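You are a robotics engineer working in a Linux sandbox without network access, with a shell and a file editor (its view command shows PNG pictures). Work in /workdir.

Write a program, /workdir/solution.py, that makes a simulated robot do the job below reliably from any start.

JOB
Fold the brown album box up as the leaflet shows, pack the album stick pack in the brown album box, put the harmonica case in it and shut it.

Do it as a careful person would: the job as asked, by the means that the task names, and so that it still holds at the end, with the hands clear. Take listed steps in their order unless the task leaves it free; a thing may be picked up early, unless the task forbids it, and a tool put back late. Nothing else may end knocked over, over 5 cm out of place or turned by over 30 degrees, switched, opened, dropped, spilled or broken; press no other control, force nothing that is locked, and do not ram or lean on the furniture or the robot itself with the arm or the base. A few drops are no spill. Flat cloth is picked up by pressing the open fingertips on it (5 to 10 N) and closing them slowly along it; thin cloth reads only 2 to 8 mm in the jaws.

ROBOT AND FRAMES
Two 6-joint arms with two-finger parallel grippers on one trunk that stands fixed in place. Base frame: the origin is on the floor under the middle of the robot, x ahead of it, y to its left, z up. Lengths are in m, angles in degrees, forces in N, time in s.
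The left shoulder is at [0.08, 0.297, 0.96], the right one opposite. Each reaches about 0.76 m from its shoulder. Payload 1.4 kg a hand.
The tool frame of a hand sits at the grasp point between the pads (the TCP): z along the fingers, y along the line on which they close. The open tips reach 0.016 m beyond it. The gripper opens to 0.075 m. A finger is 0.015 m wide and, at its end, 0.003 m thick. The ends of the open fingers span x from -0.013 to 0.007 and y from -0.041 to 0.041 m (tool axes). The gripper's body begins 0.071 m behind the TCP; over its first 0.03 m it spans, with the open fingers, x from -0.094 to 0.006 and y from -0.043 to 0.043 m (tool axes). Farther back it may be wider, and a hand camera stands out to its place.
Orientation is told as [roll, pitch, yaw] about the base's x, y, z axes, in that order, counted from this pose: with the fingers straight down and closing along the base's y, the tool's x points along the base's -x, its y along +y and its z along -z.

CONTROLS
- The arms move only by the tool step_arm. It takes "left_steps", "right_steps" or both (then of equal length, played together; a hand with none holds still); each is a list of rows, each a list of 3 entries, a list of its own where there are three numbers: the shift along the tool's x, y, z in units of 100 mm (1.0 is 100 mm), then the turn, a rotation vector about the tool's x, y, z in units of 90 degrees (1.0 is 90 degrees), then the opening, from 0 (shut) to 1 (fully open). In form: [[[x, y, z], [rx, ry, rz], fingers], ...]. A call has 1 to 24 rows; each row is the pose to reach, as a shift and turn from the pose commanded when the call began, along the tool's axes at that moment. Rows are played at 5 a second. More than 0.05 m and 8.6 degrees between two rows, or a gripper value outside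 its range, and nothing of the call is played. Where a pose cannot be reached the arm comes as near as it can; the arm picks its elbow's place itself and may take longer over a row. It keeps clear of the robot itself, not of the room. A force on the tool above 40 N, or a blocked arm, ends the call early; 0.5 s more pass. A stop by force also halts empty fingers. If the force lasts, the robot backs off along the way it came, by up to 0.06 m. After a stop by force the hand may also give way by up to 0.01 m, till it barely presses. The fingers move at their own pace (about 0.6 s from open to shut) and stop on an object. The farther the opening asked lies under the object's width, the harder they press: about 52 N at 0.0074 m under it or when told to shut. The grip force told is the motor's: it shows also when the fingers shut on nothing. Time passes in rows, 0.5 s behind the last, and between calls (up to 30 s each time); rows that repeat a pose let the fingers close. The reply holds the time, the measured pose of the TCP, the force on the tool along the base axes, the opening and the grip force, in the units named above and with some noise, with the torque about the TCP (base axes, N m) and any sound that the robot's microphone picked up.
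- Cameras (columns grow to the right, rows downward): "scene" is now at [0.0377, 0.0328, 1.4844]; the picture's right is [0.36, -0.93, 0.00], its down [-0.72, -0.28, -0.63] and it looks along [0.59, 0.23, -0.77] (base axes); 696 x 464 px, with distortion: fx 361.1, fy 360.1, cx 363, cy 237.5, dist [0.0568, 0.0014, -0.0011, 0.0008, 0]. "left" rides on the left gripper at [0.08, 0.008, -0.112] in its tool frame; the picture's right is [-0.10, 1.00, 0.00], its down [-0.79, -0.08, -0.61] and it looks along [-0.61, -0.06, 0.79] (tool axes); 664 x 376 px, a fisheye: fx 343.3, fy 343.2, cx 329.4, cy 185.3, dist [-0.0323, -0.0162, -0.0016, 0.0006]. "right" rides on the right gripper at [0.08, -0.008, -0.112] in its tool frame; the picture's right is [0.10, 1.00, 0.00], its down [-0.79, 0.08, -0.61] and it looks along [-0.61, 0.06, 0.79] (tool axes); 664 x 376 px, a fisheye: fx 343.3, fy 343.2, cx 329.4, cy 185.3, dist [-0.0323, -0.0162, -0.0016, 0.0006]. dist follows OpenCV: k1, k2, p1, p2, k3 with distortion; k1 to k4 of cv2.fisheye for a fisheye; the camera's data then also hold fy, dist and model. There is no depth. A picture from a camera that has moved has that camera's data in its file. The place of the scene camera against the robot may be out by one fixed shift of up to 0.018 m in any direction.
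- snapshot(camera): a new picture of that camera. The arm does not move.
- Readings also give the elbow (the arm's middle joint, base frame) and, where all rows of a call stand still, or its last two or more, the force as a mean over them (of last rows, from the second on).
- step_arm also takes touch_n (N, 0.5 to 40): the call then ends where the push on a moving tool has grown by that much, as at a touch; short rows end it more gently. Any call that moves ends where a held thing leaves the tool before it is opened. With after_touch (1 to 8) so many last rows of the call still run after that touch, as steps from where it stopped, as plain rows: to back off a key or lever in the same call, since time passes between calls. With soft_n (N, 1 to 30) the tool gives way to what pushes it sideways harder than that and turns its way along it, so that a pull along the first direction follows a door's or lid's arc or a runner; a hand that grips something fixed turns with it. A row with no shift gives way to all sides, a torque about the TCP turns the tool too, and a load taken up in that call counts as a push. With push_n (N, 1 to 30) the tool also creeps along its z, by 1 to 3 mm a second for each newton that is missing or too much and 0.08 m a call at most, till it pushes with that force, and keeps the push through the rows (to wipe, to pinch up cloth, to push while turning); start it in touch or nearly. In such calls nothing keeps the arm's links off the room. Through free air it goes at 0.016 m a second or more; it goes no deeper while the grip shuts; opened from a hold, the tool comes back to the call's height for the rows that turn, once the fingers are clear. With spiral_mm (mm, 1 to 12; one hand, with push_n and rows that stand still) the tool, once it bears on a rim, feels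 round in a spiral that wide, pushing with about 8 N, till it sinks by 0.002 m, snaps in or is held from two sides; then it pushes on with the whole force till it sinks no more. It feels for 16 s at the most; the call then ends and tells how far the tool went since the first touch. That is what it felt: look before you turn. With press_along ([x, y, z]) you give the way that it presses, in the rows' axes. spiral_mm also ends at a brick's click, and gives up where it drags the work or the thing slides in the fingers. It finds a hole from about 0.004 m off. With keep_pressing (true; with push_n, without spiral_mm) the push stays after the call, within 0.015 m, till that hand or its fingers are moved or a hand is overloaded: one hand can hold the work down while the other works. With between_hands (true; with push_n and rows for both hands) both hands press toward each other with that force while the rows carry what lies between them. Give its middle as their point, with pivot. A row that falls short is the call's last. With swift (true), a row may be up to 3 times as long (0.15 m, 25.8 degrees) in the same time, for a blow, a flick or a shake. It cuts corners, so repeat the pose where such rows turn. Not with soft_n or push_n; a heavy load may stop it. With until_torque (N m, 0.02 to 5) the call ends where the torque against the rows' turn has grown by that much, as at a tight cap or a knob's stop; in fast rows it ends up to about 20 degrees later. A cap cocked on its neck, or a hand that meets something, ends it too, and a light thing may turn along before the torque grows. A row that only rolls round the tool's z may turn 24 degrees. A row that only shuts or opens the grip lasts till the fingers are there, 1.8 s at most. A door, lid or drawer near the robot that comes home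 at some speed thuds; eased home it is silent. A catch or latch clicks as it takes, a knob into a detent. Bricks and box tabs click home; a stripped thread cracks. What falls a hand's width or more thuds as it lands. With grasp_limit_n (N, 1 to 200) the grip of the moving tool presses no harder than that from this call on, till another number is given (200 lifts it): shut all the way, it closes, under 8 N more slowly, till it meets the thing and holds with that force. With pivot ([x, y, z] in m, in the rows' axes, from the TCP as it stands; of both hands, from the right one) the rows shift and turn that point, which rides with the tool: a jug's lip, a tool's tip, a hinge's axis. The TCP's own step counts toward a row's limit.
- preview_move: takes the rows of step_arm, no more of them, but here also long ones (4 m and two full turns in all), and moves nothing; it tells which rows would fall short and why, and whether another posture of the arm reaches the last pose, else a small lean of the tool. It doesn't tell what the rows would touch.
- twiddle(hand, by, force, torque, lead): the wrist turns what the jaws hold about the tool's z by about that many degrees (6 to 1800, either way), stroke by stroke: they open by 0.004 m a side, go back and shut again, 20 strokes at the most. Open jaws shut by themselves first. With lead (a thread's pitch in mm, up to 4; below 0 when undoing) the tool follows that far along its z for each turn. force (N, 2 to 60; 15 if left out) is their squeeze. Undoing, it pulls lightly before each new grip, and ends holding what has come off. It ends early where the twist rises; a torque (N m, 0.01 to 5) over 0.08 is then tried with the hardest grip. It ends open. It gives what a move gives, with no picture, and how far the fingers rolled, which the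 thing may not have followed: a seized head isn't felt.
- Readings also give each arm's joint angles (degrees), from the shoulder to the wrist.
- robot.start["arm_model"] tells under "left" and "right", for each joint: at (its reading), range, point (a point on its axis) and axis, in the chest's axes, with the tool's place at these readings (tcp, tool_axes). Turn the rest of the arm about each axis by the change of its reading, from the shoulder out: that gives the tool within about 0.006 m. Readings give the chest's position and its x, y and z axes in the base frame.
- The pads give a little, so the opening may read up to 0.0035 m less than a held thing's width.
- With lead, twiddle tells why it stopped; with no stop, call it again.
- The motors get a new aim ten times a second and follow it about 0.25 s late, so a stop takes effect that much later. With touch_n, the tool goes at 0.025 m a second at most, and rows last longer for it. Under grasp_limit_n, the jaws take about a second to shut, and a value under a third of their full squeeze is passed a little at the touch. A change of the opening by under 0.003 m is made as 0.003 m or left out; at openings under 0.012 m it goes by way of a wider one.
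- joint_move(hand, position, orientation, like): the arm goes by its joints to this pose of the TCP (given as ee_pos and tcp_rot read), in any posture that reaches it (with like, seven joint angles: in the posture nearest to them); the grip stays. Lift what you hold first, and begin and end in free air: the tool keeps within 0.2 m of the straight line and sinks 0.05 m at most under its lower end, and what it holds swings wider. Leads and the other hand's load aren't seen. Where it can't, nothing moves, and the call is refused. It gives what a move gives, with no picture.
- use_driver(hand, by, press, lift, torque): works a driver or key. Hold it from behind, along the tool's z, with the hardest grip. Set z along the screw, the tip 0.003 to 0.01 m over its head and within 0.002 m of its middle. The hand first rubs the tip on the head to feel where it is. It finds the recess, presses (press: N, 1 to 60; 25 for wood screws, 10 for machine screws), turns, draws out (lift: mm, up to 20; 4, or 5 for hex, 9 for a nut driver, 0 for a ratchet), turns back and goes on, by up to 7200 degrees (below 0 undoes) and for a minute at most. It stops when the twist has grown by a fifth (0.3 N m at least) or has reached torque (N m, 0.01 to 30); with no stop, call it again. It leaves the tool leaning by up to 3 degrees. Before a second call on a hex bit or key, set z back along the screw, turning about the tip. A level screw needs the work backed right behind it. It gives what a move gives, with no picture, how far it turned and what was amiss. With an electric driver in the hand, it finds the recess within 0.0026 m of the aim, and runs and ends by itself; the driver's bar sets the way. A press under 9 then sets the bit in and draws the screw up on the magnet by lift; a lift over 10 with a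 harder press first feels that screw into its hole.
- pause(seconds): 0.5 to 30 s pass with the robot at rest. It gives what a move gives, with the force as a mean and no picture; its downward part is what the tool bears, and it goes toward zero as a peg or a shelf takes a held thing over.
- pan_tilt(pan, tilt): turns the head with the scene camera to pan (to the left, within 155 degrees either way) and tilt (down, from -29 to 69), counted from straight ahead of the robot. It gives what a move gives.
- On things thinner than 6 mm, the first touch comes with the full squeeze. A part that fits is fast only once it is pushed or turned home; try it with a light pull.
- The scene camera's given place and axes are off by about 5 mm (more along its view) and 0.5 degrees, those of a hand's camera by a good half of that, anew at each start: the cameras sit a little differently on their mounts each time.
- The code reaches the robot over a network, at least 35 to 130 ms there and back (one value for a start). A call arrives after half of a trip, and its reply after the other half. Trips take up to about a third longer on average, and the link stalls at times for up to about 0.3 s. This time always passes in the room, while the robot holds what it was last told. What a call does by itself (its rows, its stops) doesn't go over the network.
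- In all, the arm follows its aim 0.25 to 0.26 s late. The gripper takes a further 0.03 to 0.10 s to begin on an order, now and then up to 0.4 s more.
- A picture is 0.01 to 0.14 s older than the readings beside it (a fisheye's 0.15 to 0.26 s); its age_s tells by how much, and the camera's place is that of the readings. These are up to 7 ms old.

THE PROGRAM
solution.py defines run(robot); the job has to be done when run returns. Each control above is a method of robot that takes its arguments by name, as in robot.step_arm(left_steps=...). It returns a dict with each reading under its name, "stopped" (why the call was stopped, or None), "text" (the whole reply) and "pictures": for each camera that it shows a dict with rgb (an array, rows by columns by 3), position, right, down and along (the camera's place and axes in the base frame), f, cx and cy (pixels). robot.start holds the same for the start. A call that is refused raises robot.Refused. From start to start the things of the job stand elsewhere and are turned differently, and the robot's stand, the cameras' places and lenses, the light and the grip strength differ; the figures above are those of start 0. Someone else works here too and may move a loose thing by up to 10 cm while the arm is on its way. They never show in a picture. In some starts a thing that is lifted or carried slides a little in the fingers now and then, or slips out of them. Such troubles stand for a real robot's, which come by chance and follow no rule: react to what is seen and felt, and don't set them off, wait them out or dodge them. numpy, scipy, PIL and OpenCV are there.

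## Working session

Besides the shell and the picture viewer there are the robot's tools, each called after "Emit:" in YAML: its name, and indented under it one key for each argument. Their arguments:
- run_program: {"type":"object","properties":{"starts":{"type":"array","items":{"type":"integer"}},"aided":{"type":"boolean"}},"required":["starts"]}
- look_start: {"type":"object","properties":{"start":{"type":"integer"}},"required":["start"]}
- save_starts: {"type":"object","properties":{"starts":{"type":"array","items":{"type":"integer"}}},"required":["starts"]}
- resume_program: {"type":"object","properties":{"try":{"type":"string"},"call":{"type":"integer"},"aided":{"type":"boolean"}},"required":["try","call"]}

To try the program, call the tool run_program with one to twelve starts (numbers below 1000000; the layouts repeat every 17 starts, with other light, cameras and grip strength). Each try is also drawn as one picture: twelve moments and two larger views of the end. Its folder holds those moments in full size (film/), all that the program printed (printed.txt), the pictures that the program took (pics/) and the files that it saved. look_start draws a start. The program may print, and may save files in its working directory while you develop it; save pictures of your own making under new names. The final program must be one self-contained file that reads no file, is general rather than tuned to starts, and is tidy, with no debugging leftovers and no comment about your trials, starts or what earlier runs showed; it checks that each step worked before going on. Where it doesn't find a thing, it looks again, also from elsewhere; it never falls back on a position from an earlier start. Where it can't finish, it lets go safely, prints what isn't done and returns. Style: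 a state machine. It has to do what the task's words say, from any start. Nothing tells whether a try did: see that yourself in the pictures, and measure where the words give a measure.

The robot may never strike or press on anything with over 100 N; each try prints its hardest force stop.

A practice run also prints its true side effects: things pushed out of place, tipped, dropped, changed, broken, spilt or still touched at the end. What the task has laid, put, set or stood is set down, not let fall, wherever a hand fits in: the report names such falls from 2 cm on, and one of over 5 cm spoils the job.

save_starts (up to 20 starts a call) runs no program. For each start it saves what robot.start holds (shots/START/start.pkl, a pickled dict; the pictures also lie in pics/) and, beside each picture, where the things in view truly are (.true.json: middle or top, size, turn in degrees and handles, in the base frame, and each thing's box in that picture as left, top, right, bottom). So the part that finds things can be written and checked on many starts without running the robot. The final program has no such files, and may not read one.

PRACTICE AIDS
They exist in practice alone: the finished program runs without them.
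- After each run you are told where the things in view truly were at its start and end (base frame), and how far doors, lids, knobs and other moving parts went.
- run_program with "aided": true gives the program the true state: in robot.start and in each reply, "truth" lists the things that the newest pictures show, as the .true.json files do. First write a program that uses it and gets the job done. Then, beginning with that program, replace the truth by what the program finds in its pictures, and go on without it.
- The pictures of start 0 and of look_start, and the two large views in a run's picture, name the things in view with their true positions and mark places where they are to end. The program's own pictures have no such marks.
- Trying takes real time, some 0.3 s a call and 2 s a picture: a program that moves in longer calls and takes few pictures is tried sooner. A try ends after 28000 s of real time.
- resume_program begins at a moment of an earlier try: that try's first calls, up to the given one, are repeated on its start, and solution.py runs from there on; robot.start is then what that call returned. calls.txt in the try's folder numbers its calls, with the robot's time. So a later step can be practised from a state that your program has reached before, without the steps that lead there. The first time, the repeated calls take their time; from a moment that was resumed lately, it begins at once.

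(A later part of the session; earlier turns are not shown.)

```bash
cd /workdir/dev; cat > e4.py <<'E'
LEN = {'flap': 43.3, 'side': 49.2, 'wing': 42.2}
class Pinch:
    def __init__(s, b, crease, along, flip, lean, d):
        par, h, out, _ = PANELS[crease]; F = b.frames(); i = NAMES.index(par); R, o = F[0][i], F[1][i]
        s.u = R @ [*out, 0]; s.a = np.cross(s.u, EZ); s.H = o + R @ np.array([*h, 1.5]) / 1000 + s.a * along / 1000
        s.L, s.d, s.sg = LEN[crease.split()[0]] / 1000, d / 1000, -flip
        s.Rv = rot(s.u * lean) @ np.array([-flip * s.a, flip * s.u, -EZ]).T
        s.B = s.H - s.u * (s.d + 0.003) + EZ * 0.0015; s.xt = 0.005 if s.Rv[2, 0] < -0.02 else -0.006 if s.Rv[2, 0] > 0.02 else 0
    def pB(s, w): return (s.xt, s.sg * (w / 2 + 0.003), TIP_Z)
    def pose(s, th, w, up=0, push=0, aim=None, twist=0, inward=0):
        return Pose(s.B + EZ * up, rot(s.a * th) @ s.Rv, w, s.pB(w), -EZ * push - s.u * inward, -s.a * twist, aim)
    def edge(s, phi, r=None):
        e = s.H + rot(s.a * phi) @ (s.u * (r or s.L) - EZ * 0.0015) - s.B; return e @ s.u, e[2]
    def follow(s, phi, h0, r=None):
        x, z = s.edge(phi, r); w = np.sqrt(x * x + z * z - h0 * h0); return (np.arctan2(z, x) - np.arctan2(h0, w)) / RAD, w - 0.003
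    def lifted(s, th, h0):
        ph = np.arange(0, 170.); t = np.array([s.follow(f, h0)[0] for f in ph]); k = np.argmax(t >= min(th, t.max())); return ph[k], s.follow(ph[k], h0)[1]
def run(robot):
    rig, b = setup(robot); arm = rig.arms['left']; yaw = things(robot.start['truth'])['box']['yaw']
    for crease, along, top in {2: (('flap', 0, 30), ('wing R', 12, 30)), 22: (('side R', 0, 25), ('wing R', 12, 25))}[yaw]:
        flip = max((min(joint_room('left', q.tcp, q.R) for q in (Pinch(b, crease, along, f, 0, 22).pose(t, 0.07) for t in (0, 15, top))), f) for f in (1, -1))[1]
        def rep(tag):
            pB = p.pB(arm.width); h = arm.here(pB); A = arm.here((p.xt, -p.sg * arm.width / 2, TIP_Z)).at - p.H; Bv = h.at - p.H
            P(rig.n, tag, 'B', np.array([Bv @ p.u, Bv[2] + 0.0015]) * 1e3, 'A', np.array([A @ p.u, A[2] + 0.0015]) * 1e3, 'th %.1f w %.1f g %.0f' % (rotvec(h.R @ p.Rv.T) @ p.a, arm.width * 1e3, rig.reply['left_grip_force']), np.array(rig.reply['left_contact_force']), tstate(rig.reply))
        p = Pinch(b, crease, along, flip, 0, 22); L = p.L * 1e3
        arm.jump(p.pose(-2.3, 0.075, 0.09)); rig.call('pause', seconds=0.5); look(rig, 'left'); phi = 0
        for k in range(7):
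            d = min(75 - L * cos(phi) - 1.5 * sin(phi) - 7, L + 7); iron = d > L + 3
            p = Pinch(b, crease, along, flip, 0, d); arm.glide(p.pose(-2.3, 0.075, 0.012 + p.L * sin(phi)), dwell=1); look(rig, 'left')
            p = Pinch(b, crease, along, flip, 0, d); last = p.pose(-2.3, 0.075, 0, 4, twist=0.15); arm.glide(p.pose(-2.3, 0.075, 0.008)); arm.glide(last, speed=0.02); rep('touch %d d %.0f' % (k, d))
            p.B[:2] = arm.here(p.pB(arm.width)).at[:2]
            if iron:
                for ph, r in ((95, 20), (120, 25), (150, 32), (168, 38), (176, 38), (184, 38)):
                    th, w = p.follow(ph, 0, r / 1000); g = p.pose(th, w, 0, 15 if ph < 170 else 22); arm.glide(g, start=last, speed=0.03, dwell=2, grasp_limit_n=30); last = g; rep('  iron %d th %.0f w %.0f' % (ph, th, w * 1e3))
                for ph in (175, 165, 150, 135):
                    g = Pose(p.H + rot(p.a * ph) @ (p.u * 0.038 - EZ * 0.0015), p.Rv, 0.02, (p.xt, -p.sg * 0.0115, TIP_Z)); arm.glide(g, dwell=3); rep('  force at %d' % ph)
                arm.glide(g.but(at=g.at + p.u * 0.02 + EZ * 0.04))
            else:
                N, Fd, Pin = (16, 24, 7) if phi < 8 else (13, 20, 4)
                h0 = max(0, p.edge(phi)[1] + 0.003); th, w = p.follow(phi, h0); g0 = p.pose(-2.3, 0.075, 0, Fd, twist=0.25); g = p.pose(th, w, 0, Fd, w - 0.02, twist=0.25, inward=Pin)
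                arm.glide(g0, g, dwell=4, start=last, grasp_limit_n=N); last = g; rep('  squeeze w %.0f' % (w * 1e3))
                for th in (top / 2, top):
                    ph, w = p.lifted(th, h0); g = p.pose(th, w, 0, Fd + N * sin(th) * 0.7, w - 0.02, inward=Pin); arm.glide(g, start=last, spin=25); last = g; rep('  phi %d th %.0f w %.0f' % (ph, th, w * 1e3))
                if ph - th > 40 or arm.width < w - 0.008 and phi > 15:
                    for w in np.linspace(arm.width, 0.012, 3)[1:]:
                        g = p.pose(th, w, 0, Fd); arm.glide(g, start=last, dwell=2); last = g; rep('  toggle w %.0f' % (w * 1e3))
                g = p.pose(th, 0.075, 0, 8); arm.glide(g, dwell=2, start=last); g2 = p.pose(0, 0.075, 0, 2); arm.glide(g2, p.pose(0, 0.075, 0.03), start=g)
            rig.view('left'); mirror(rig); phi = b.angles()[crease]; b.loosen(b.part['box'], [2, 2, 1]); rep('residual')
            if iron: break
        arm.glide(p.pose(0, 0.075, 0.09)); look(rig, 'left', True); rep('off')
    park(rig, 'left'); rig.view('scene'); P(tstate(rig.reply))
E
./mk.sh xp.py e4.py && python3 mock.py 10 8 | tail
```

```text
mock 10 time 195 calls 167
mock 8 time 189 calls 167
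```

Emit:
run_program:
  starts: [10,8]
  aided: true

```text
start 10: the program ran to its end; ended at 196 s after 147 calls; force stops 0; side effects: none; picture: runs/016_start10/film.png
truly, at the start (base frame, m): brown album box middle [0.396, 0.147, 0.741], turned 2.0 degrees; album stick pack middle [0.41, -0.117, 0.749], turned -62.0 degrees; brown album box inside top [0.396, 0.149, 0.743], turned 2.0 degrees; harmonica case middle [0.539, -0.065, 0.751], turned 98.0 degrees; brown album box back wall middle [0.393, 0.253, 0.741], turned to -0.0 degrees (shut 90.0, open 0.0); brown album box left side middle [0.275, 0.144, 0.741], turned to 0.0 degrees (shut 90.0, open 0.0); brown album box left back ear middle [0.272, 0.249, 0.741], turned to 0.0 degrees (shut 90.0, open 0.0); brown album box front wall middle [0.399, 0.041, 0.741], turned to -0.0 degrees (shut 90.0, open 0.0); brown album box lid middle [0.39, 0.354, 0.741], turned to 0.0 degrees (shut 90.0, open 0.0); brown album box left front ear middle [0.278, 0.036, 0.741], turned to -0.0 degrees (shut 90.0, open 0.0); brown album box left lid wing middle [0.279, 0.354, 0.741], turned to 0.0 degrees (shut 90.0, open 0.0); brown album box right side middle [0.517, 0.15, 0.741], turned to 0.0 degrees (shut 90.0, open 0.0); brown album box right back ear middle [0.514, 0.256, 0.741], turned to 0.0 degrees (shut 90.0, open 0.0); brown album box wall top middle [0.4, 0.013, 0.741], turned to -0.0 degrees (shut 90.0, open 0.0); brown album box inner wall middle [0.401, -0.015, 0.741], turned to 0.0 degrees (shut 90.0, open 0.0); brown album box right lid wing middle [0.501, 0.36, 0.741], turned to 0.0 degrees (shut 90.0, open 0.0)
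truly, at the end (base frame, m): brown album box middle [0.345, 0.133, 0.742], turned 14.0 degrees; album stick pack middle [0.41, -0.117, 0.749], turned -62.0 degrees; brown album box inside top [0.344, 0.135, 0.743], turned 14.0 degrees; harmonica case middle [0.539, -0.065, 0.751], turned 98.0 degrees; brown album box lid flap middle [0.278, 0.405, 0.761], turned to 99.0 degrees (shut 90.0, open 0.0); brown album box lid middle [0.295, 0.334, 0.741], turned to 0.0 degrees (shut 90.0, open 0.0); brown album box left lid wing middle [0.187, 0.311, 0.742], turned to 0.6 degrees (shut 90.0, open 0.0); brown album box right lid wing middle [0.402, 0.364, 0.745], turned to 11.9 degrees (shut 90.0, open 0.0); brown album box back wall middle [0.319, 0.236, 0.742], turned to -0.0 degrees (shut 90.0, open 0.0); brown album box left back ear middle [0.202, 0.207, 0.742], turned to 0.1 degrees (shut 90.0, open 0.0); desk mat middle [0.194, -0.844, 0.751], turned 180.0 degrees; brown album box right back ear middle [0.437, 0.265, 0.742], turned to 0.2 degrees (shut 90.0, open 0.0)
truly, parts that move: brown album box back wall turns from 90 (shut) to 0 (open) degrees: -0 at the start, -0.2 to -0 on the way, -0 at the end; brown album box left side turns from 90 (shut) to 0 (open) degrees: 0 at the start, 0 to 0.3 on the way, 0.2 at the end; brown album box left back ear turns from 90 (shut) to 0 (open) degrees: 0 at the start, 0 to 0.1 on the way, 0.1 at the end; brown album box front wall turns from 90 (shut) to 0 (open) degrees: -0 at the start, -0 to -0 on the way, 0 at the end; brown album box lid turns from 90 (shut) to 0 (open) degrees: 0 at the start, 0 to 0.1 on the way, 0 at the end; brown album box left front ear turns from 90 (shut) to 0 (open) degrees: -0 at the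 start, -0 to -0 on the way, 0 at the end; brown album box left lid wing turns from 90 (shut) to 0 (open) degrees: 0 at the start, 0 to 0.7 on the way, 0.6 at the end; brown album box right side turns from 90 (shut) to 0 (open) degrees: 0 at the start, 0 to 0.6 on the way, 0.6 at the end
solution.py:760: RuntimeWarning: invalid value encountered in sqrt
  x, z = s.edge(phi, r); w = np.sqrt(x * x + z * z - h0 * h0); return (np.arctan2(z, x) - np.arctan2(h0, w)) / RAD, w - 0.003

start 8: the program ran to its end; ended at 223 s after 187 calls; force stops 7, the hardest at 48 N; side effects: none; picture: runs/016_start8/film.png
truly, at the start (base frame, m): brown album box middle [0.33, 0.163, 0.741], turned 22.0 degrees; album stick pack middle [0.495, -0.068, 0.749], turned -80.0 degrees; brown album box inside top [0.329, 0.164, 0.743], turned 22.0 degrees; harmonica case middle [0.593, 0.068, 0.751], turned -25.0 degrees; brown album box back wall middle [0.291, 0.262, 0.741], turned to -0.0 degrees (shut 90.0, open 0.0); brown album box right back ear middle [0.403, 0.305, 0.741], turned to 0.0 degrees (shut 90.0, open 0.0); brown album box lid middle [0.253, 0.355, 0.741], turned to 0.0 degrees (shut 90.0, open 0.0); brown album box left back ear middle [0.178, 0.217, 0.741], turned to 0.0 degrees (shut 90.0, open 0.0); brown album box right side middle [0.442, 0.207, 0.741], turned to 0.0 degrees (shut 90.0, open 0.0); brown album box right lid wing middle [0.355, 0.399, 0.741], turned to 0.0 degrees (shut 90.0, open 0.0); brown album box left side middle [0.217, 0.118, 0.741], turned to 0.0 degrees (shut 90.0, open 0.0); brown album box left lid wing middle [0.149, 0.318, 0.741], turned to 0.0 degrees (shut 90.0, open 0.0); brown album box front wall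 middle [0.369, 0.064, 0.741], turned to -0.0 degrees (shut 90.0, open 0.0); album box leaflet middle [0.53, 0.424, 0.873], turned -45.0 degrees; brown album box lid flap middle [0.218, 0.445, 0.741], turned to 0.0 degrees (shut 90.0, open 0.0); brown album box wall top middle [0.379, 0.038, 0.741], turned to -0.0 degrees (shut 90.0, open 0.0)
truly, at the end (base frame, m): brown album box middle [0.239, 0.113, 0.742], turned 30.0 degrees; album stick pack middle [0.495, -0.068, 0.749], turned -80.0 degrees; brown album box inside top [0.238, 0.114, 0.743], turned 30.0 degrees; harmonica case middle [0.593, 0.068, 0.751], turned -25.0 degrees; brown album box right lid wing middle [0.228, 0.35, 0.747], turned to 16.6 degrees (shut 90.0, open 0.0); brown album box lid flap middle [0.086, 0.375, 0.742], turned to 0.5 degrees (shut 90.0, open 0.0); brown album box lid middle [0.134, 0.292, 0.741], turned to 0.1 degrees (shut 90.0, open 0.0); brown album box right back ear middle [0.287, 0.263, 0.754], turned to 0.0 degrees (shut 90.0, open 0.0); album box leaflet middle [0.53, 0.424, 0.873], turned -45.0 degrees; teal band t-shirt middle [0.077, 0.811, 0.776], its own corners (two of the hem, then the upper outer ends) [[0.017, 0.863, 0.745], [0.074, 0.818, 0.745], [0.042, 0.706, 0.745], [0.092, 0.904, 0.745]], the middle of its top edge [0.12, 0.735, 0.749], 21% lying open; shirt basket middle [0.068, 0.806, 0.785], turned -135.0 degrees; brown album box back wall middle [0.185, 0.204, 0.742], turned to -0.2 degrees (shut 90.0, open 0.0); brown album box right side middle [0.341, 0.172, 0.754], turned to 31.1 degrees (shut 90.0, open 0.0)
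truly, parts that move: brown album box back wall turns from 90 (shut) to 0 (open) degrees: -0 at the start, -0.4 to 0.2 on the way, -0.2 at the end; brown album box right back ear turns from 90 (shut) to 0 (open) degrees: 0 at the start, 0 to 0.1 on the way, 0 at the end; brown album box lid turns from 90 (shut) to 0 (open) degrees: 0 at the start, -0.2 to 0.3 on the way, 0.1 at the end; brown album box left back ear turns from 90 (shut) to 0 (open) degrees: 0 at the start, 0 to 0.3 on the way, 0.2 at the end; brown album box right side turns from 90 (shut) to 0 (open) degrees: 0 at the start, 0 to 59.6 on the way, 31.1 at the end; brown album box right lid wing turns from 90 (shut) to 0 (open) degrees: 0 at the start, 0 to 39.7 on the way, 16.6 at the end; brown album box left side turns from 90 (shut) to 0 (open) degrees: 0 at the start, 0 to 0.4 on the way, 0.3 at the end; brown album box left lid wing turns from 90 (shut) to 0 (open) degrees: 0 at the start, 0 to 0.9 on the way, 0.9 at the end
solution.py:760: RuntimeWarning: invalid value encountered in sqrt
  x, z = s.edge(phi, r); w = np.sqrt(x * x + z * z - h0 * h0); return (np.arctan2(z, x) - np.arctan2(h0, w)) / RAD, w - 0.003
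```

```bash
cd /workdir/runs; for d in 016_start10 016_start8; do echo == $d; cat $d/log.txt | cut -c1-150 | sed 's/  */ /g' | head -62; done
```

```text
== 016_start10
22 touch 0 d 25 B [-28.9 4. ] A [49. 0.6] th -2.5 w 75.0 g 0 [-2. -2.2 6.5] box(396,147,2,z0,t0)
23 squeeze w 69 B [-28.3 1.4] A [42.8 -0.6] th -1.6 w 68.2 g 12 [ 0.3 7.2 22. ] box(396,148,2,z1,t0)
24 phi 29 th 15 w 67 B [-26.1 0.8] A [40.2 18.5] th 15.0 w 65.7 g 15 [ 0.5 7.2 25.1] flap=28 box(396,148,2,z1,t0)
25 phi 54 th 30 w 61 B [-22.1 2.3] A [30.1 34.5] th 31.7 w 58.3 g 10 [ 1. 7.5 26.5] flap=54 box(396,148,2,z1,t0)
28 residual B [-29.7 31.9] A [48.3 31.7] th -0.2 w 75.0 g 0 [ 0.8 0.2 -1. ] flap=24 box(396,148,2,z1,t0)
32 touch 1 d 28 B [-31.9 3.9] A [45.7 0.6] th -2.4 w 74.7 g 0 [-2. -2.3 6.2] flap=24 box(396,148,2,z1,t0)
33 squeeze w 68 B [-29.3 2. ] A [41. -0.2] th -1.7 w 67.3 g 10 [ 1.5 4.3 17.9] flap=25 box(396,150,2,z1,t0)
34 phi 57 th 15 w 61 B [-28.2 1.5] A [28.8 17.2] th 15.4 w 56.1 g 3 [-1.6 3.3 19.5] flap=65 box(396,150,2,z1,t0)
35 phi 87 th 30 w 49 B [-26.4 2.6] A [ 7.2 21.7] th 29.7 w 35.7 g 0 [-0.3 4.8 22.5] flap=106 box(396,150,2,z1,t0)
36 toggle w 24 B [-27. 2.4] A [-2.9 16.7] th 30.7 w 25.1 g 0 [-1.8 2. 19.1] flap=123 box(396,150,2,z1,t0)
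37 toggle w 12 B [-25.2 2.4] A [-10.6 11. ] th 30.9 w 13.9 g 12 [ 0.5 1.8 17. ] flap=152 box(396,150,2,z1,t0)
40 residual B [-32.2 32.2] A [45.5 32.4] th 0.2 w 74.7 g 0 [ 2.3 0.5 -1.8] flap=77 box(396,150,2,z1,t0)
44 touch 2 d 50 B [-55.2 3.9] A [22.4 0.4] th -2.5 w 74.7 g 0 [-4.4 -1.2 6.8] flap=77 box(396,150,2,z1,t0)
45 iron 95 th 19 w 55 B [-49.7 1.8] A [ 4.9 20.9] th 19.3 w 54.9 g 0 [ 1.1 2.1 10.7] flap=97 box(397,151,2,z1,t0)
46 iron 120 th 25 w 46 B [-48.6 2. ] A [-5.6 23.3] th 26.4 w 45.0 g 0 [-0.6 1.2 13.4] flap=114 box(397,151,2,z1,t0)
47 iron 150 th 29 w 29 B [-45.5 2.3] A [-17.2 19.4] th 31.2 w 30.1 g 0 [-1.6 2.9 11.4] flap=140 box(397,151,2,z1,t0)
48 iron 168 th 23 w 17 B [-44. 2.2] A [-25.9 10.8] th 25.5 w 17.0 g 0 [ 1.3 1.9 10.4] flap=163 box(397,150,2,z1,t0)
49 iron 176 th 9 w 15 B [-45.2 2.1] A [-28.7 5.7] th 12.1 w 13.9 g 2 [-0.4 0.9 19.6] flap=172 box(397,150,2,z1,t0)
50 iron 184 th -9 w 14 B [-46.2 7.3] A [-29.7 5.7] th -5.5 w 13.6 g 0 [-1.3 -1.2 23.6] flap=172 box(397,150,2,z1,t0)
51 force at 175 B [-57.2 9.1] A [-34.7 9.4] th 0.9 w 19.5 g 1 [1.2 2.1 1.6] flap=168 box(397,143,1,z1,t0)
52 force at 165 B [-57.5 16.6] A [-35. 16.9] th 0.8 w 19.5 g 0 [ 0. -0.2 0.9] flap=154 box(398,141,1,z1,t0)
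53 force at 150 B [-52.3 23.6] A [-29.8 23.9] th 0.7 w 19.5 g 0 [-0.3 0. -0.9] flap=137 box(398,140,1,z1,t0)
54 force at 135 B [-44. 29.6] A [-21.5 29.9] th 0.7 w 19.5 g 0 [-0.3 -0.5 -0.5] flap=118 box(398,139,1,z1,t0)
56 residual B [-30.4 67.6] A [-7.9 67.6] th 0.1 w 19.5 g 0 [ 0.2 -0.1 -1.1] flap=99 box(398,138,1,z1,t0)
 look left share 0.58 155
58 off B [-57. 91.] A [21. 91.] th -0.0 w 75.0 g 0 [-0.4 0.7 -1.2] flap=99 box(398,138,1,z1,t0)
65 touch 0 d 26 B [-32.9 4. ] A [45. -0.] th -2.9 w 75.0 g 0 [-2.6 0.2 6. ] flap=99 box(398,138,1,z1,t0)
66 squeeze w 72 B [-32.6 0.5] A [40.4 -2.7] th -2.5 w 70.1 g 13 [ 6.6 0.3 21.2] flap=99 box(399,138,1,z1,t0)
67 phi 31 th 15 w 69 B [-32.2 -0.3] A [35.7 17.9] th 15.0 w 67.3 g 12 [ 8.1 -0.8 24.8] flap=99 wR=31 box(399,138,1,z1,t0)
 STOP 68 step_arm stopped in row 3 (left hand): the arm was blocked (hand on something outside); the commanded pose is now the measured one
68 phi 57 th 30 w 63 B [-16.8 10.6] A [30.2 42.2] th 33.9 w 53.6 g 0 [-1.5 -1.5 0.6] flap=99 wR=24 box(393,137,2,z1,t0)
71 residual B [-48.4 19. ] A [29.3 12.4] th -4.8 w 75.0 g 0 [-1.9 -0.2 0. ] flap=99 wR=24 box(384,136,3,z1,t0)
 look left share 0.19 147
75 touch 1 d 29 B [-47.7 8.3] A [29.5 -0.6] th -6.6 w 74.7 g 0 [-0.6 0.9 10.2] flap=99 wR=24 box(384,136,3,z1,t0)
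76 squeeze w 83 B [-41.8 0.6] A [24.6 -2.9] th -3.0 w 63.5 g 3 [ 0.9 -2.4 23. ] flap=99 wR=24 box(386,136,3,z1,t0)
77 phi 64 th 15 w 71 B [-41.5 -0.3] A [14.6 14.1] th 14.3 w 54.9 g 8 [ 6.6 -1. 21.7] flap=99 wR=42 box(386,136,3,z1,t0)
 STOP 78 step_arm stopped in row 3 (left hand): the arm was blocked (hand on something outside); the commanded pose is now the measured one
78 phi 119 th 30 w 40 B [-35.7 9.2] A [ 4. 35.5] th 33.6 w 44.6 g 0 [ 0.6 -0.3 1.5] flap=99 wR=30 box(373,135,4,z1,t0)
79 toggle w 28 B [-54.8 0.3] A [-26.8 15.3] th 28.1 w 28.8 g 0 [ 3.8 -1.9 17.3] flap=99 wR=30 box(369,135,5,z1,t0)
80 toggle w 12 B [-54.1 0.2] A [-40. 7.7] th 28.2 w 13.0 g 0 [ 1.5 -1.5 17.2] flap=99 wR=30 box(369,135,5,z1,t0)
83 residual B [-60.5 21.8] A [17.2 15.5] th -4.6 w 75.0 g 0 [ 0.5 0. -0.2] flap=99 wR=30 box(369,135,5,z1,t0)
 look left share 0.12 136
87 touch 2 d 31 B [-51.9 8.8] A [25.3 -0.5] th -6.9 w 74.7 g 0 [-1.3 0.5 9.9] flap=99 wR=30 box(369,135,5,z1,t0)
88 squeeze w 86 B [-47.2 0.7] A [21.1 -3.4] th -3.5 w 65.4 g 1 [ 0.6 -0.7 22.5] flap=99 wR=28 box(369,135,5,z1,t0)
89 phi 76 th 15 w 69 B [-46.4 -0.3] A [ 3.5 11.9] th 13.6 w 48.4 g 0 [ 6.3 -2.3 21. ] flap=99 wR=25 box(369,136,5,z1,t0)
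 STOP 90 step_arm stopped in row 3 (left hand): the arm was blocked (hand on something outside); the commanded pose is now the measured one
90 phi 0 th 30 w 89 B [-35.6 9.3] A [25.3 46.7] th 31.5 w 68.5 g 0 [-1.1 0.1 0.1] flap=99 wR=25 box(366,136,5,z1,t0)
91 toggle w 40 B [-56.5 -0.1] A [-19.4 20.5] th 29.0 w 39.4 g 0 [ 3.9 -1. 15.8] flap=99 wR=25 box(362,137,5,z1,t0)
 STOP 92 step_arm stopped in row 3 (left hand): the arm was blocked (hand on something outside); the commanded pose is now the measured one
92 toggle w 12 B [-41.6 10. ] A [-28.4 18.5] th 32.8 w 12.7 g 0 [ 0.6 -0.4 -1. ] flap=99 wR=25 box(363,137,5,z1,t0)
95 residual B [-64.4 22.3] A [13.1 17.2] th -3.8 w 74.7 g 0 [ 2.7 0. -1.4] flap=99 wR=25 box(361,136,6,z1,t0)
 look left share 0.10 130
99 touch 3 d 29 B [-49.1 7.7] A [27.9 -0.6] th -6.2 w 74.4 g 0 [-3.5 0.2 11. ] flap=99 wR=25 box(361,136,6,z1,t0)
100 squeeze w 84 B [-44.7 1.6] A [22.7 -2.5] th -3.4 w 64.5 g 3 [-0.2 -0.5 24.2] flap=99 wR=10 box(362,139,4,z1,t0)
101 phi 67 th 15 w 71 B [-44.1 -0.2] A [ 8.6 12.6] th 13.6 w 51.2 g 0 [ 6.6 -0.3 21.9] flap=99 wR=3 box(363,139,4,z1,t0)
 STOP 102 step_arm stopped in row 3 (left hand): the arm was blocked (hand on something outside); the commanded pose is now the measured one
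102 phi 0 th 30 w 87 B [-31.3 10. ] A [27.2 47.1] th 32.4 w 66.3 g 0 [0.6 0. 1.1] flap=99 wR=15 box(362,139,4,z1,t0)
103 toggle w 39 B [-52.6 -0.1] A [-15. 20.8] th 29.1 w 40.0 g 0 [ 2.1 -1.2 18.3] flap=99 wR=15 box(360,139,5,z1,t0)
 STOP 104 step_arm stopped in row 3 (left hand): the arm was blocked (hand on something outside); the commanded pose is now the measured one
104 toggle w 12 B [-37.5 10.5] A [-24.6 18.9] th 33.1 w 12.4 g 0 [ 0. -0.8 -0.2] flap=99 wR=15 box(361,140,4,z1,t0)
107 residual B [-63.7 18.7] A [13.5 13. ] th -4.3 w 74.4 g 0 [ 1.2 0. -1.4] flap=99 wR=15 box(357,140,5,z1,t0)
 look left share 0.11 128
== 016_start8
22 touch 0 d 19 B [-22.8 2.3] A [55.1 -1.5] th -2.8 w 75.0 g 0 [-0.5 -1.6 7.8] box(330,163,22,z0,t0)
23 squeeze w 69 B [-22.2 -0.5] A [48.1 -3.1] th -2.1 w 67.3 g 15 [ 8.5 3.9 22.2] box(331,163,22,z0,t0)
24 phi 22 th 12 w 68 B [-22.1 -0.7] A [45.2 14.7] th 12.9 w 66.0 g 15 [ 6.5 3.5 22.9] sR=21 box(331,163,22,z0,t0)
25 phi 40 th 25 w 65 B [-20.6 -0.2] A [39.5 27.9] th 25.1 w 63.4 g 10 [ 7.3 2.5 25.5] sR=38 box(331,163,22,z0,t0)
28 residual B [-23.6 31.8] A [54.4 31.9] th 0.1 w 75.0 g 0 [ 0.6 -0.3 -2.8] sR=14 box(330,163,22,z0,t0)
32 touch 1 d 20 B [-26.5 2.4] A [51.4 -1.3] th -2.8 w 75.0 g 0 [-3.8 0.5 6.3] sR=14 box(330,163,22,z0,t0)
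33 squeeze w 71 B [-25.3 0.3] A [47.1 -2.3] th -2.1 w 69.5 g 14 [ 5.5 -0.1 19.2] sR=14 box(331,163,22,z0,t0)
34 phi 38 th 12 w 68 B [-22.5 -0.4] A [39.7 13.6] th 12.7 w 60.7 g 6 [ 5.2 1.1 19.3] sR=35 box(328,162,21,z0,t0)
35 phi 58 th 25 w 63 B [-16.4 0.1] A [30.5 22.6] th 25.6 w 49.0 g 5 [ 6. 3.1 16.8] sR=45 box(323,160,21,z0,t0)
38 residual B [-26.4 32.5] A [51.6 32.6] th 0.1 w 75.0 g 0 [-0.9 0.3 -0.8] sR=19 box(315,158,20,z0,t0)
 look left share 0.26 121
42 touch 2 d 21 B [-26.7 2.5] A [51.2 -1.4] th -2.9 w 75.0 g 0 [-3.9 1.8 5.8] sR=19 box(315,158,20,z0,t0)
43 squeeze w 70 B [-22.8 0.5] A [36.9 -2.1] th -2.5 w 56.8 g 5 [ 3.6 0.9 18.2] sR=19 box(319,159,20,z0,t0)
44 phi 44 th 12 w 66 B [-19. 0.4] A [30.2 11.2] th 12.3 w 47.4 g 6 [ 4.8 1.2 17.1] sR=36 box(318,159,20,z0,t0)
45 phi 63 th 25 w 60 B [-18. 0.6] A [24. 19.9] th 24.7 w 43.3 g 14 [ 7.1 1.4 18.6] sR=48 box(316,158,20,z0,t0)
46 toggle w 28 B [-17.7 1.2] A [23. 22.6] th 27.8 w 43.0 g 13 [ 4.9 2.8 16. ] sR=51 box(316,158,20,z0,t0)
47 toggle w 12 B [-19.4 0.2] A [20.9 22.4] th 28.8 w 43.0 g 13 [ 6. 3.4 16.3] sR=52 box(316,158,20,z0,t0)
50 residual B [-25.1 34.1] A [52.9 34.1] th 0.0 w 75.0 g 0 [ 2.5 -1.1 -1.7] sR=25 box(311,157,20,z0,t0)
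 look left share 0.04 128
54 touch 3 d 23 B [-29. 2.6] A [48.9 -1.3] th -2.8 w 75.0 g 0 [-1.2 -0.2 8.1] sR=25 box(311,157,20,z0,t0)
55 squeeze w 71 B [-25. 0.6] A [35.6 -2.1] th -2.5 w 57.6 g 3 [ 2.7 0.7 19.8] sR=25 box(315,157,20,z0,t0)
56 phi 50 th 12 w 65 B [-22.8 -0.3] A [25.6 9.9] th 11.9 w 46.4 g 6 [ 4.6 0.7 19.7] sR=38 box(315,157,20,z0,t0)
57 phi 71 th 25 w 58 B [-21. 0.3] A [20. 19.5] th 25.1 w 42.2 g 14 [ 5.8 2.1 18. ] sR=51 box(314,157,20,z0,t0)
58 toggle w 27 B [-19.9 1.2] A [19.9 22.2] th 27.9 w 42.0 g 13 [ 4.1 2. 16.7] sR=54 box(314,157,20,z0,t0)
59 toggle w 12 B [-22. 0.4] A [17.5 22. ] th 28.7 w 42.0 g 13 [ 5.9 3.7 16.2] sR=56 box(314,157,20,z0,t0)
62 residual B [-26.5 31.4] A [51.5 31.2] th -0.1 w 75.0 g 0 [ 0.8 0. -1.1] sR=28 box(308,156,19,z0,t0)
 look left share 0.02 129
66 touch 4 d 24 B [-30.3 2.9] A [47.6 -1.2] th -3.0 w 75.0 g 0 [-1.9 1.5 4.7] sR=28 box(308,156,19,z0,t0)
67 squeeze w 71 B [-26. 0.8] A [31.4 -1.9] th -2.6 w 54.4 g 4 [ 3.7 1. 17. ] sR=28 box(313,156,19,z0,t0)
68 phi 54 th 12 w 64 B [-25.3 0.1] A [22.4 10.1] th 11.9 w 45.7 g 0 [ 3.9 1.9 19.1] sR=42 box(314,156,19,z0,t0)
69 phi 77 th 25 w 56 B [-23.3 0.6] A [16.6 18.8] th 24.5 w 40.8 g 13 [ 6.2 1.8 18.6] sR=55 box(312,156,19,z0,t0)
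70 toggle w 26 B [-22.8 1.7] A [15.7 21.8] th 27.6 w 40.5 g 11 [ 3.4 2.9 15.1] sR=58 box(312,156,19,z0,t0)
71 toggle w 12 B [-24.1 0.6] A [14.2 21.3] th 28.4 w 40.5 g 11 [ 4.8 3.3 17.4] sR=59 box(312,155,19,z0,t0)
74 residual B [-29.5 30.9] A [48.1 30.7] th -0.1 w 74.6 g 0 [-0.4 0.2 -1.5] sR=31 box(307,155,19,z0,t0)
 look left share 0.05 130
78 touch 5 d 25 B [-29.2 2.3] A [48.4 -1.3] th -2.7 w 74.6 g 0 [-3.3 1.1 5.1] sR=31 box(307,155,19,z0,t0)
79 squeeze w 68 B [-24.3 0.7] A [27.5 -1.8] th -2.8 w 48.8 g 1 [ 3.7 0.9 19.1] sR=31 box(312,156,19,z0,t0)
80 phi 57 th 12 w 61 B [-21.8 0.9] A [23. 10.4] th 12.0 w 42.8 g 13 [ 4.6 2.6 18.4] sR=40 box(312,156,19,z0,t0)
81 phi 80 th 25 w 52 B [-22.9 0.2] A [18.2 19.2] th 24.8 w 42.2 g 9 [ 6.5 3.4 20.7] sR=52 box(312,156,19,z0,t0)
82 toggle w 27 B [-21.7 1.8] A [17.4 22.1] th 27.5 w 41.1 g 13 [ 3.4 1.8 15.3] sR=56 box(312,156,19,z0,t0)
83 toggle w 12 B [-23.6 0.7] A [15.2 21.5] th 28.2 w 41.1 g 13 [ 4.8 3.9 18.4] sR=57 box(312,156,19,z0,t0)
86 residual B [-29.7 31.5] A [48.3 31.6] th 0.1 w 75.0 g 0 [ 0.3 -0.7 -2.1] sR=31 box(308,155,19,z0,t0)
 look left share 0.03 126
90 touch 6 d 25 B [-31.9 2.9] A [45.8 -1. ] th -2.8 w 74.8 g 0 [-4.1 0.5 5.1] sR=31 box(308,155,19,z0,t0)
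91 squeeze w 71 B [-27.3 0.6] A [32.9 -2. ] th -2.4 w 57.3 g 5 [ 3.6 0.2 21.2] sR=31 box(312,155,19,z0,t0)
92 phi 58 th 12 w 63 B [-27.1 0. ] A [20.2 9.6] th 11.5 w 45.2 g 1 [ 4.4 0.8 19.8] sR=42 box(312,155,19,z0,t0)
93 phi 82 th 25 w 53 B [-24.9 0.6] A [14.7 18.8] th 24.7 w 40.6 g 14 [ 6.2 2.5 20.4] sR=56 box(310,155,19,z0,t0)
94 toggle w 26 B [-24. 1.5] A [14.3 21.5] th 27.6 w 40.3 g 12 [ 3.5 1.9 15.5] sR=59 box(310,155,19,z0,t0)
95 toggle w 12 B [-25.9 0.7] A [12.3 21. ] th 28.0 w 40.3 g 12 [ 4.7 3.4 16.1] sR=60 box(310,155,19,z0,t0)
98 residual B [-32.3 32.6] A [45.7 32.6] th -0.0 w 75.0 g 0 [-0.5 0.1 -1.8] sR=32 box(306,154,18,z0,t0)
 look left share 0.03 163
100 off B [-30.6 91.8] A [47.4 91.9] th 0.1 w 75.0 g 0 [-1.4 0.4 -1.2] sR=32 box(306,154,18,z0,t0)
107 touch 0 d 26 B [-31.8 3.5] A [45.9 -0.3] th -2.8 w 74.8 g 0 [-2.5 -0.2 7.9] sR=32 box(306,154,18,z0,t0)
108 squeeze w 71 B [-33.2 1.2] A [38.6 -1.7] th -2.3 w 68.9 g 11 [ 8.9 3.2 20.6] sR=32 box(307,154,18,z1,t0)
109 phi 26 th 12 w 69 B [-36.8 1. ] A [31.6 14.9] th 11.5 w 66.8 g 17 [ 7.1 3.7 23. ] wR=24 sR=32 box(302,152,18,z1,t0)
 TEXT 110 left hand out of reach, approached as far as the arm can: row 1 (row 1: the arm would meet the robot's body; short by 0.008 m and 1.0 degre
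110 phi 48 th 25 w 65 B [-35. 1.2] A [32.2 18.2] th 14.2 w 66.3 g 14 [ 7.2 4. 21.5] wR=28 sR=32 box(302,152,18,z1,t0)
 TEXT 111 left hand out of reach, approached as far as the arm can: row 1 (row 1: the arm would meet the robot's body; short by 0.039 m and 4.0 degre
113 residual B [-54.1 4.8] A [23.6 -2.1] th -5.1 w 75.0 g 0 [4.2 0.2 6.6] wR=9 sR=31 box(296,151,19,z1,t0)
117 touch 1 d 26 B [-40.5 -3.1] A [37.2 -8.7] th -4.1 w 75.0 g 0 [ 2.7 -6.3 36. ] wR=9 sR=31 box(296,151,19,z1,t0)
 STOP 118 step_arm stopped in row 3 (left hand): the force on the tool passed its limit at 45 N (the readings are from after the stop); the commanded
118 squeeze w 79 B [-27.2 3.2] A [50.7 2. ] th -0.8 w 75.0 g 0 [ 0.5 -0.3 4.5] wR=9 sR=31 box(296,152,19,z1,t0)
```

```bash
cd /workdir/dev; cat > e5.py <<'E'
def run(robot):
    rig = Rig(robot)
    for h in ROOT: rig.arms[h].jump(rig.arms[h].here().but(at=rig.arms[h].here().at + EZ * 0.005))
    for h in ROOT: park(rig, h)
    rig.call('pan_tilt', pan=20, tilt=52); v = rig.view('scene'); a = rig.reply.get('truth')
    rig.call('pan_tilt', pan=20, tilt=35); w = rig.view('scene')
    pickle.dump(dict(start={k: x for k, x in robot.start.items()}, views=[(x.picture, x.arms) for x in (v, w)], truth=[a, rig.reply.get('truth')]), open('scan.pkl', 'wb'))
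E
./mk.sh xp.py e5.py && python3 mock.py 10 | tail; python3 - <<'E'
import sys; sys.path.insert(0,'/workdir/dev')
from lay import *
for s in range(17):
    T=truth(s)
    print(s,[(k,T[k]['centre'],T[k]['yaw'],T[k]['size']) for k in T if 'leaf' in k or 'table' in k], pickle.load(open(f'/workdir/shots/{s}/start.pkl','rb')).get('head pan, tilt'))
E
```

```text
mock 10 time 6 calls 8
0 [] [21.4, 50.8]
1 [] [-3.3, 56.9]
2 [] [1.1, 61.6]
3 [('album box leaflet', [0.565, 0.318, 0.873], -45.0, [0.42, 0.193, 0.265])] [20.7, 55.4]
4 [('album box leaflet', [0.495, 0.389, 0.873], -45.0, [0.42, 0.193, 0.265])] [-2.3, 63.1]
5 [] [-2.8, 61.4]
6 [] [-6.5, 64.5]
7 [] [-6.9, 65.4]
8 [('album box leaflet', [0.53, 0.424, 0.873], -45.0, [0.42, 0.193, 0.265])] [9.8, 62.8]
9 [] [22.1, 53.5]
10 [] [5.1, 60.9]
11 [] [18.3, 56.0]
12 [] [18.8, 62.0]
13 [] [7.3, 57.4]
14 [] [0.1, 57.4]
15 [] [1.7, 60.1]
16 [] [-8.1, 67.0]
```

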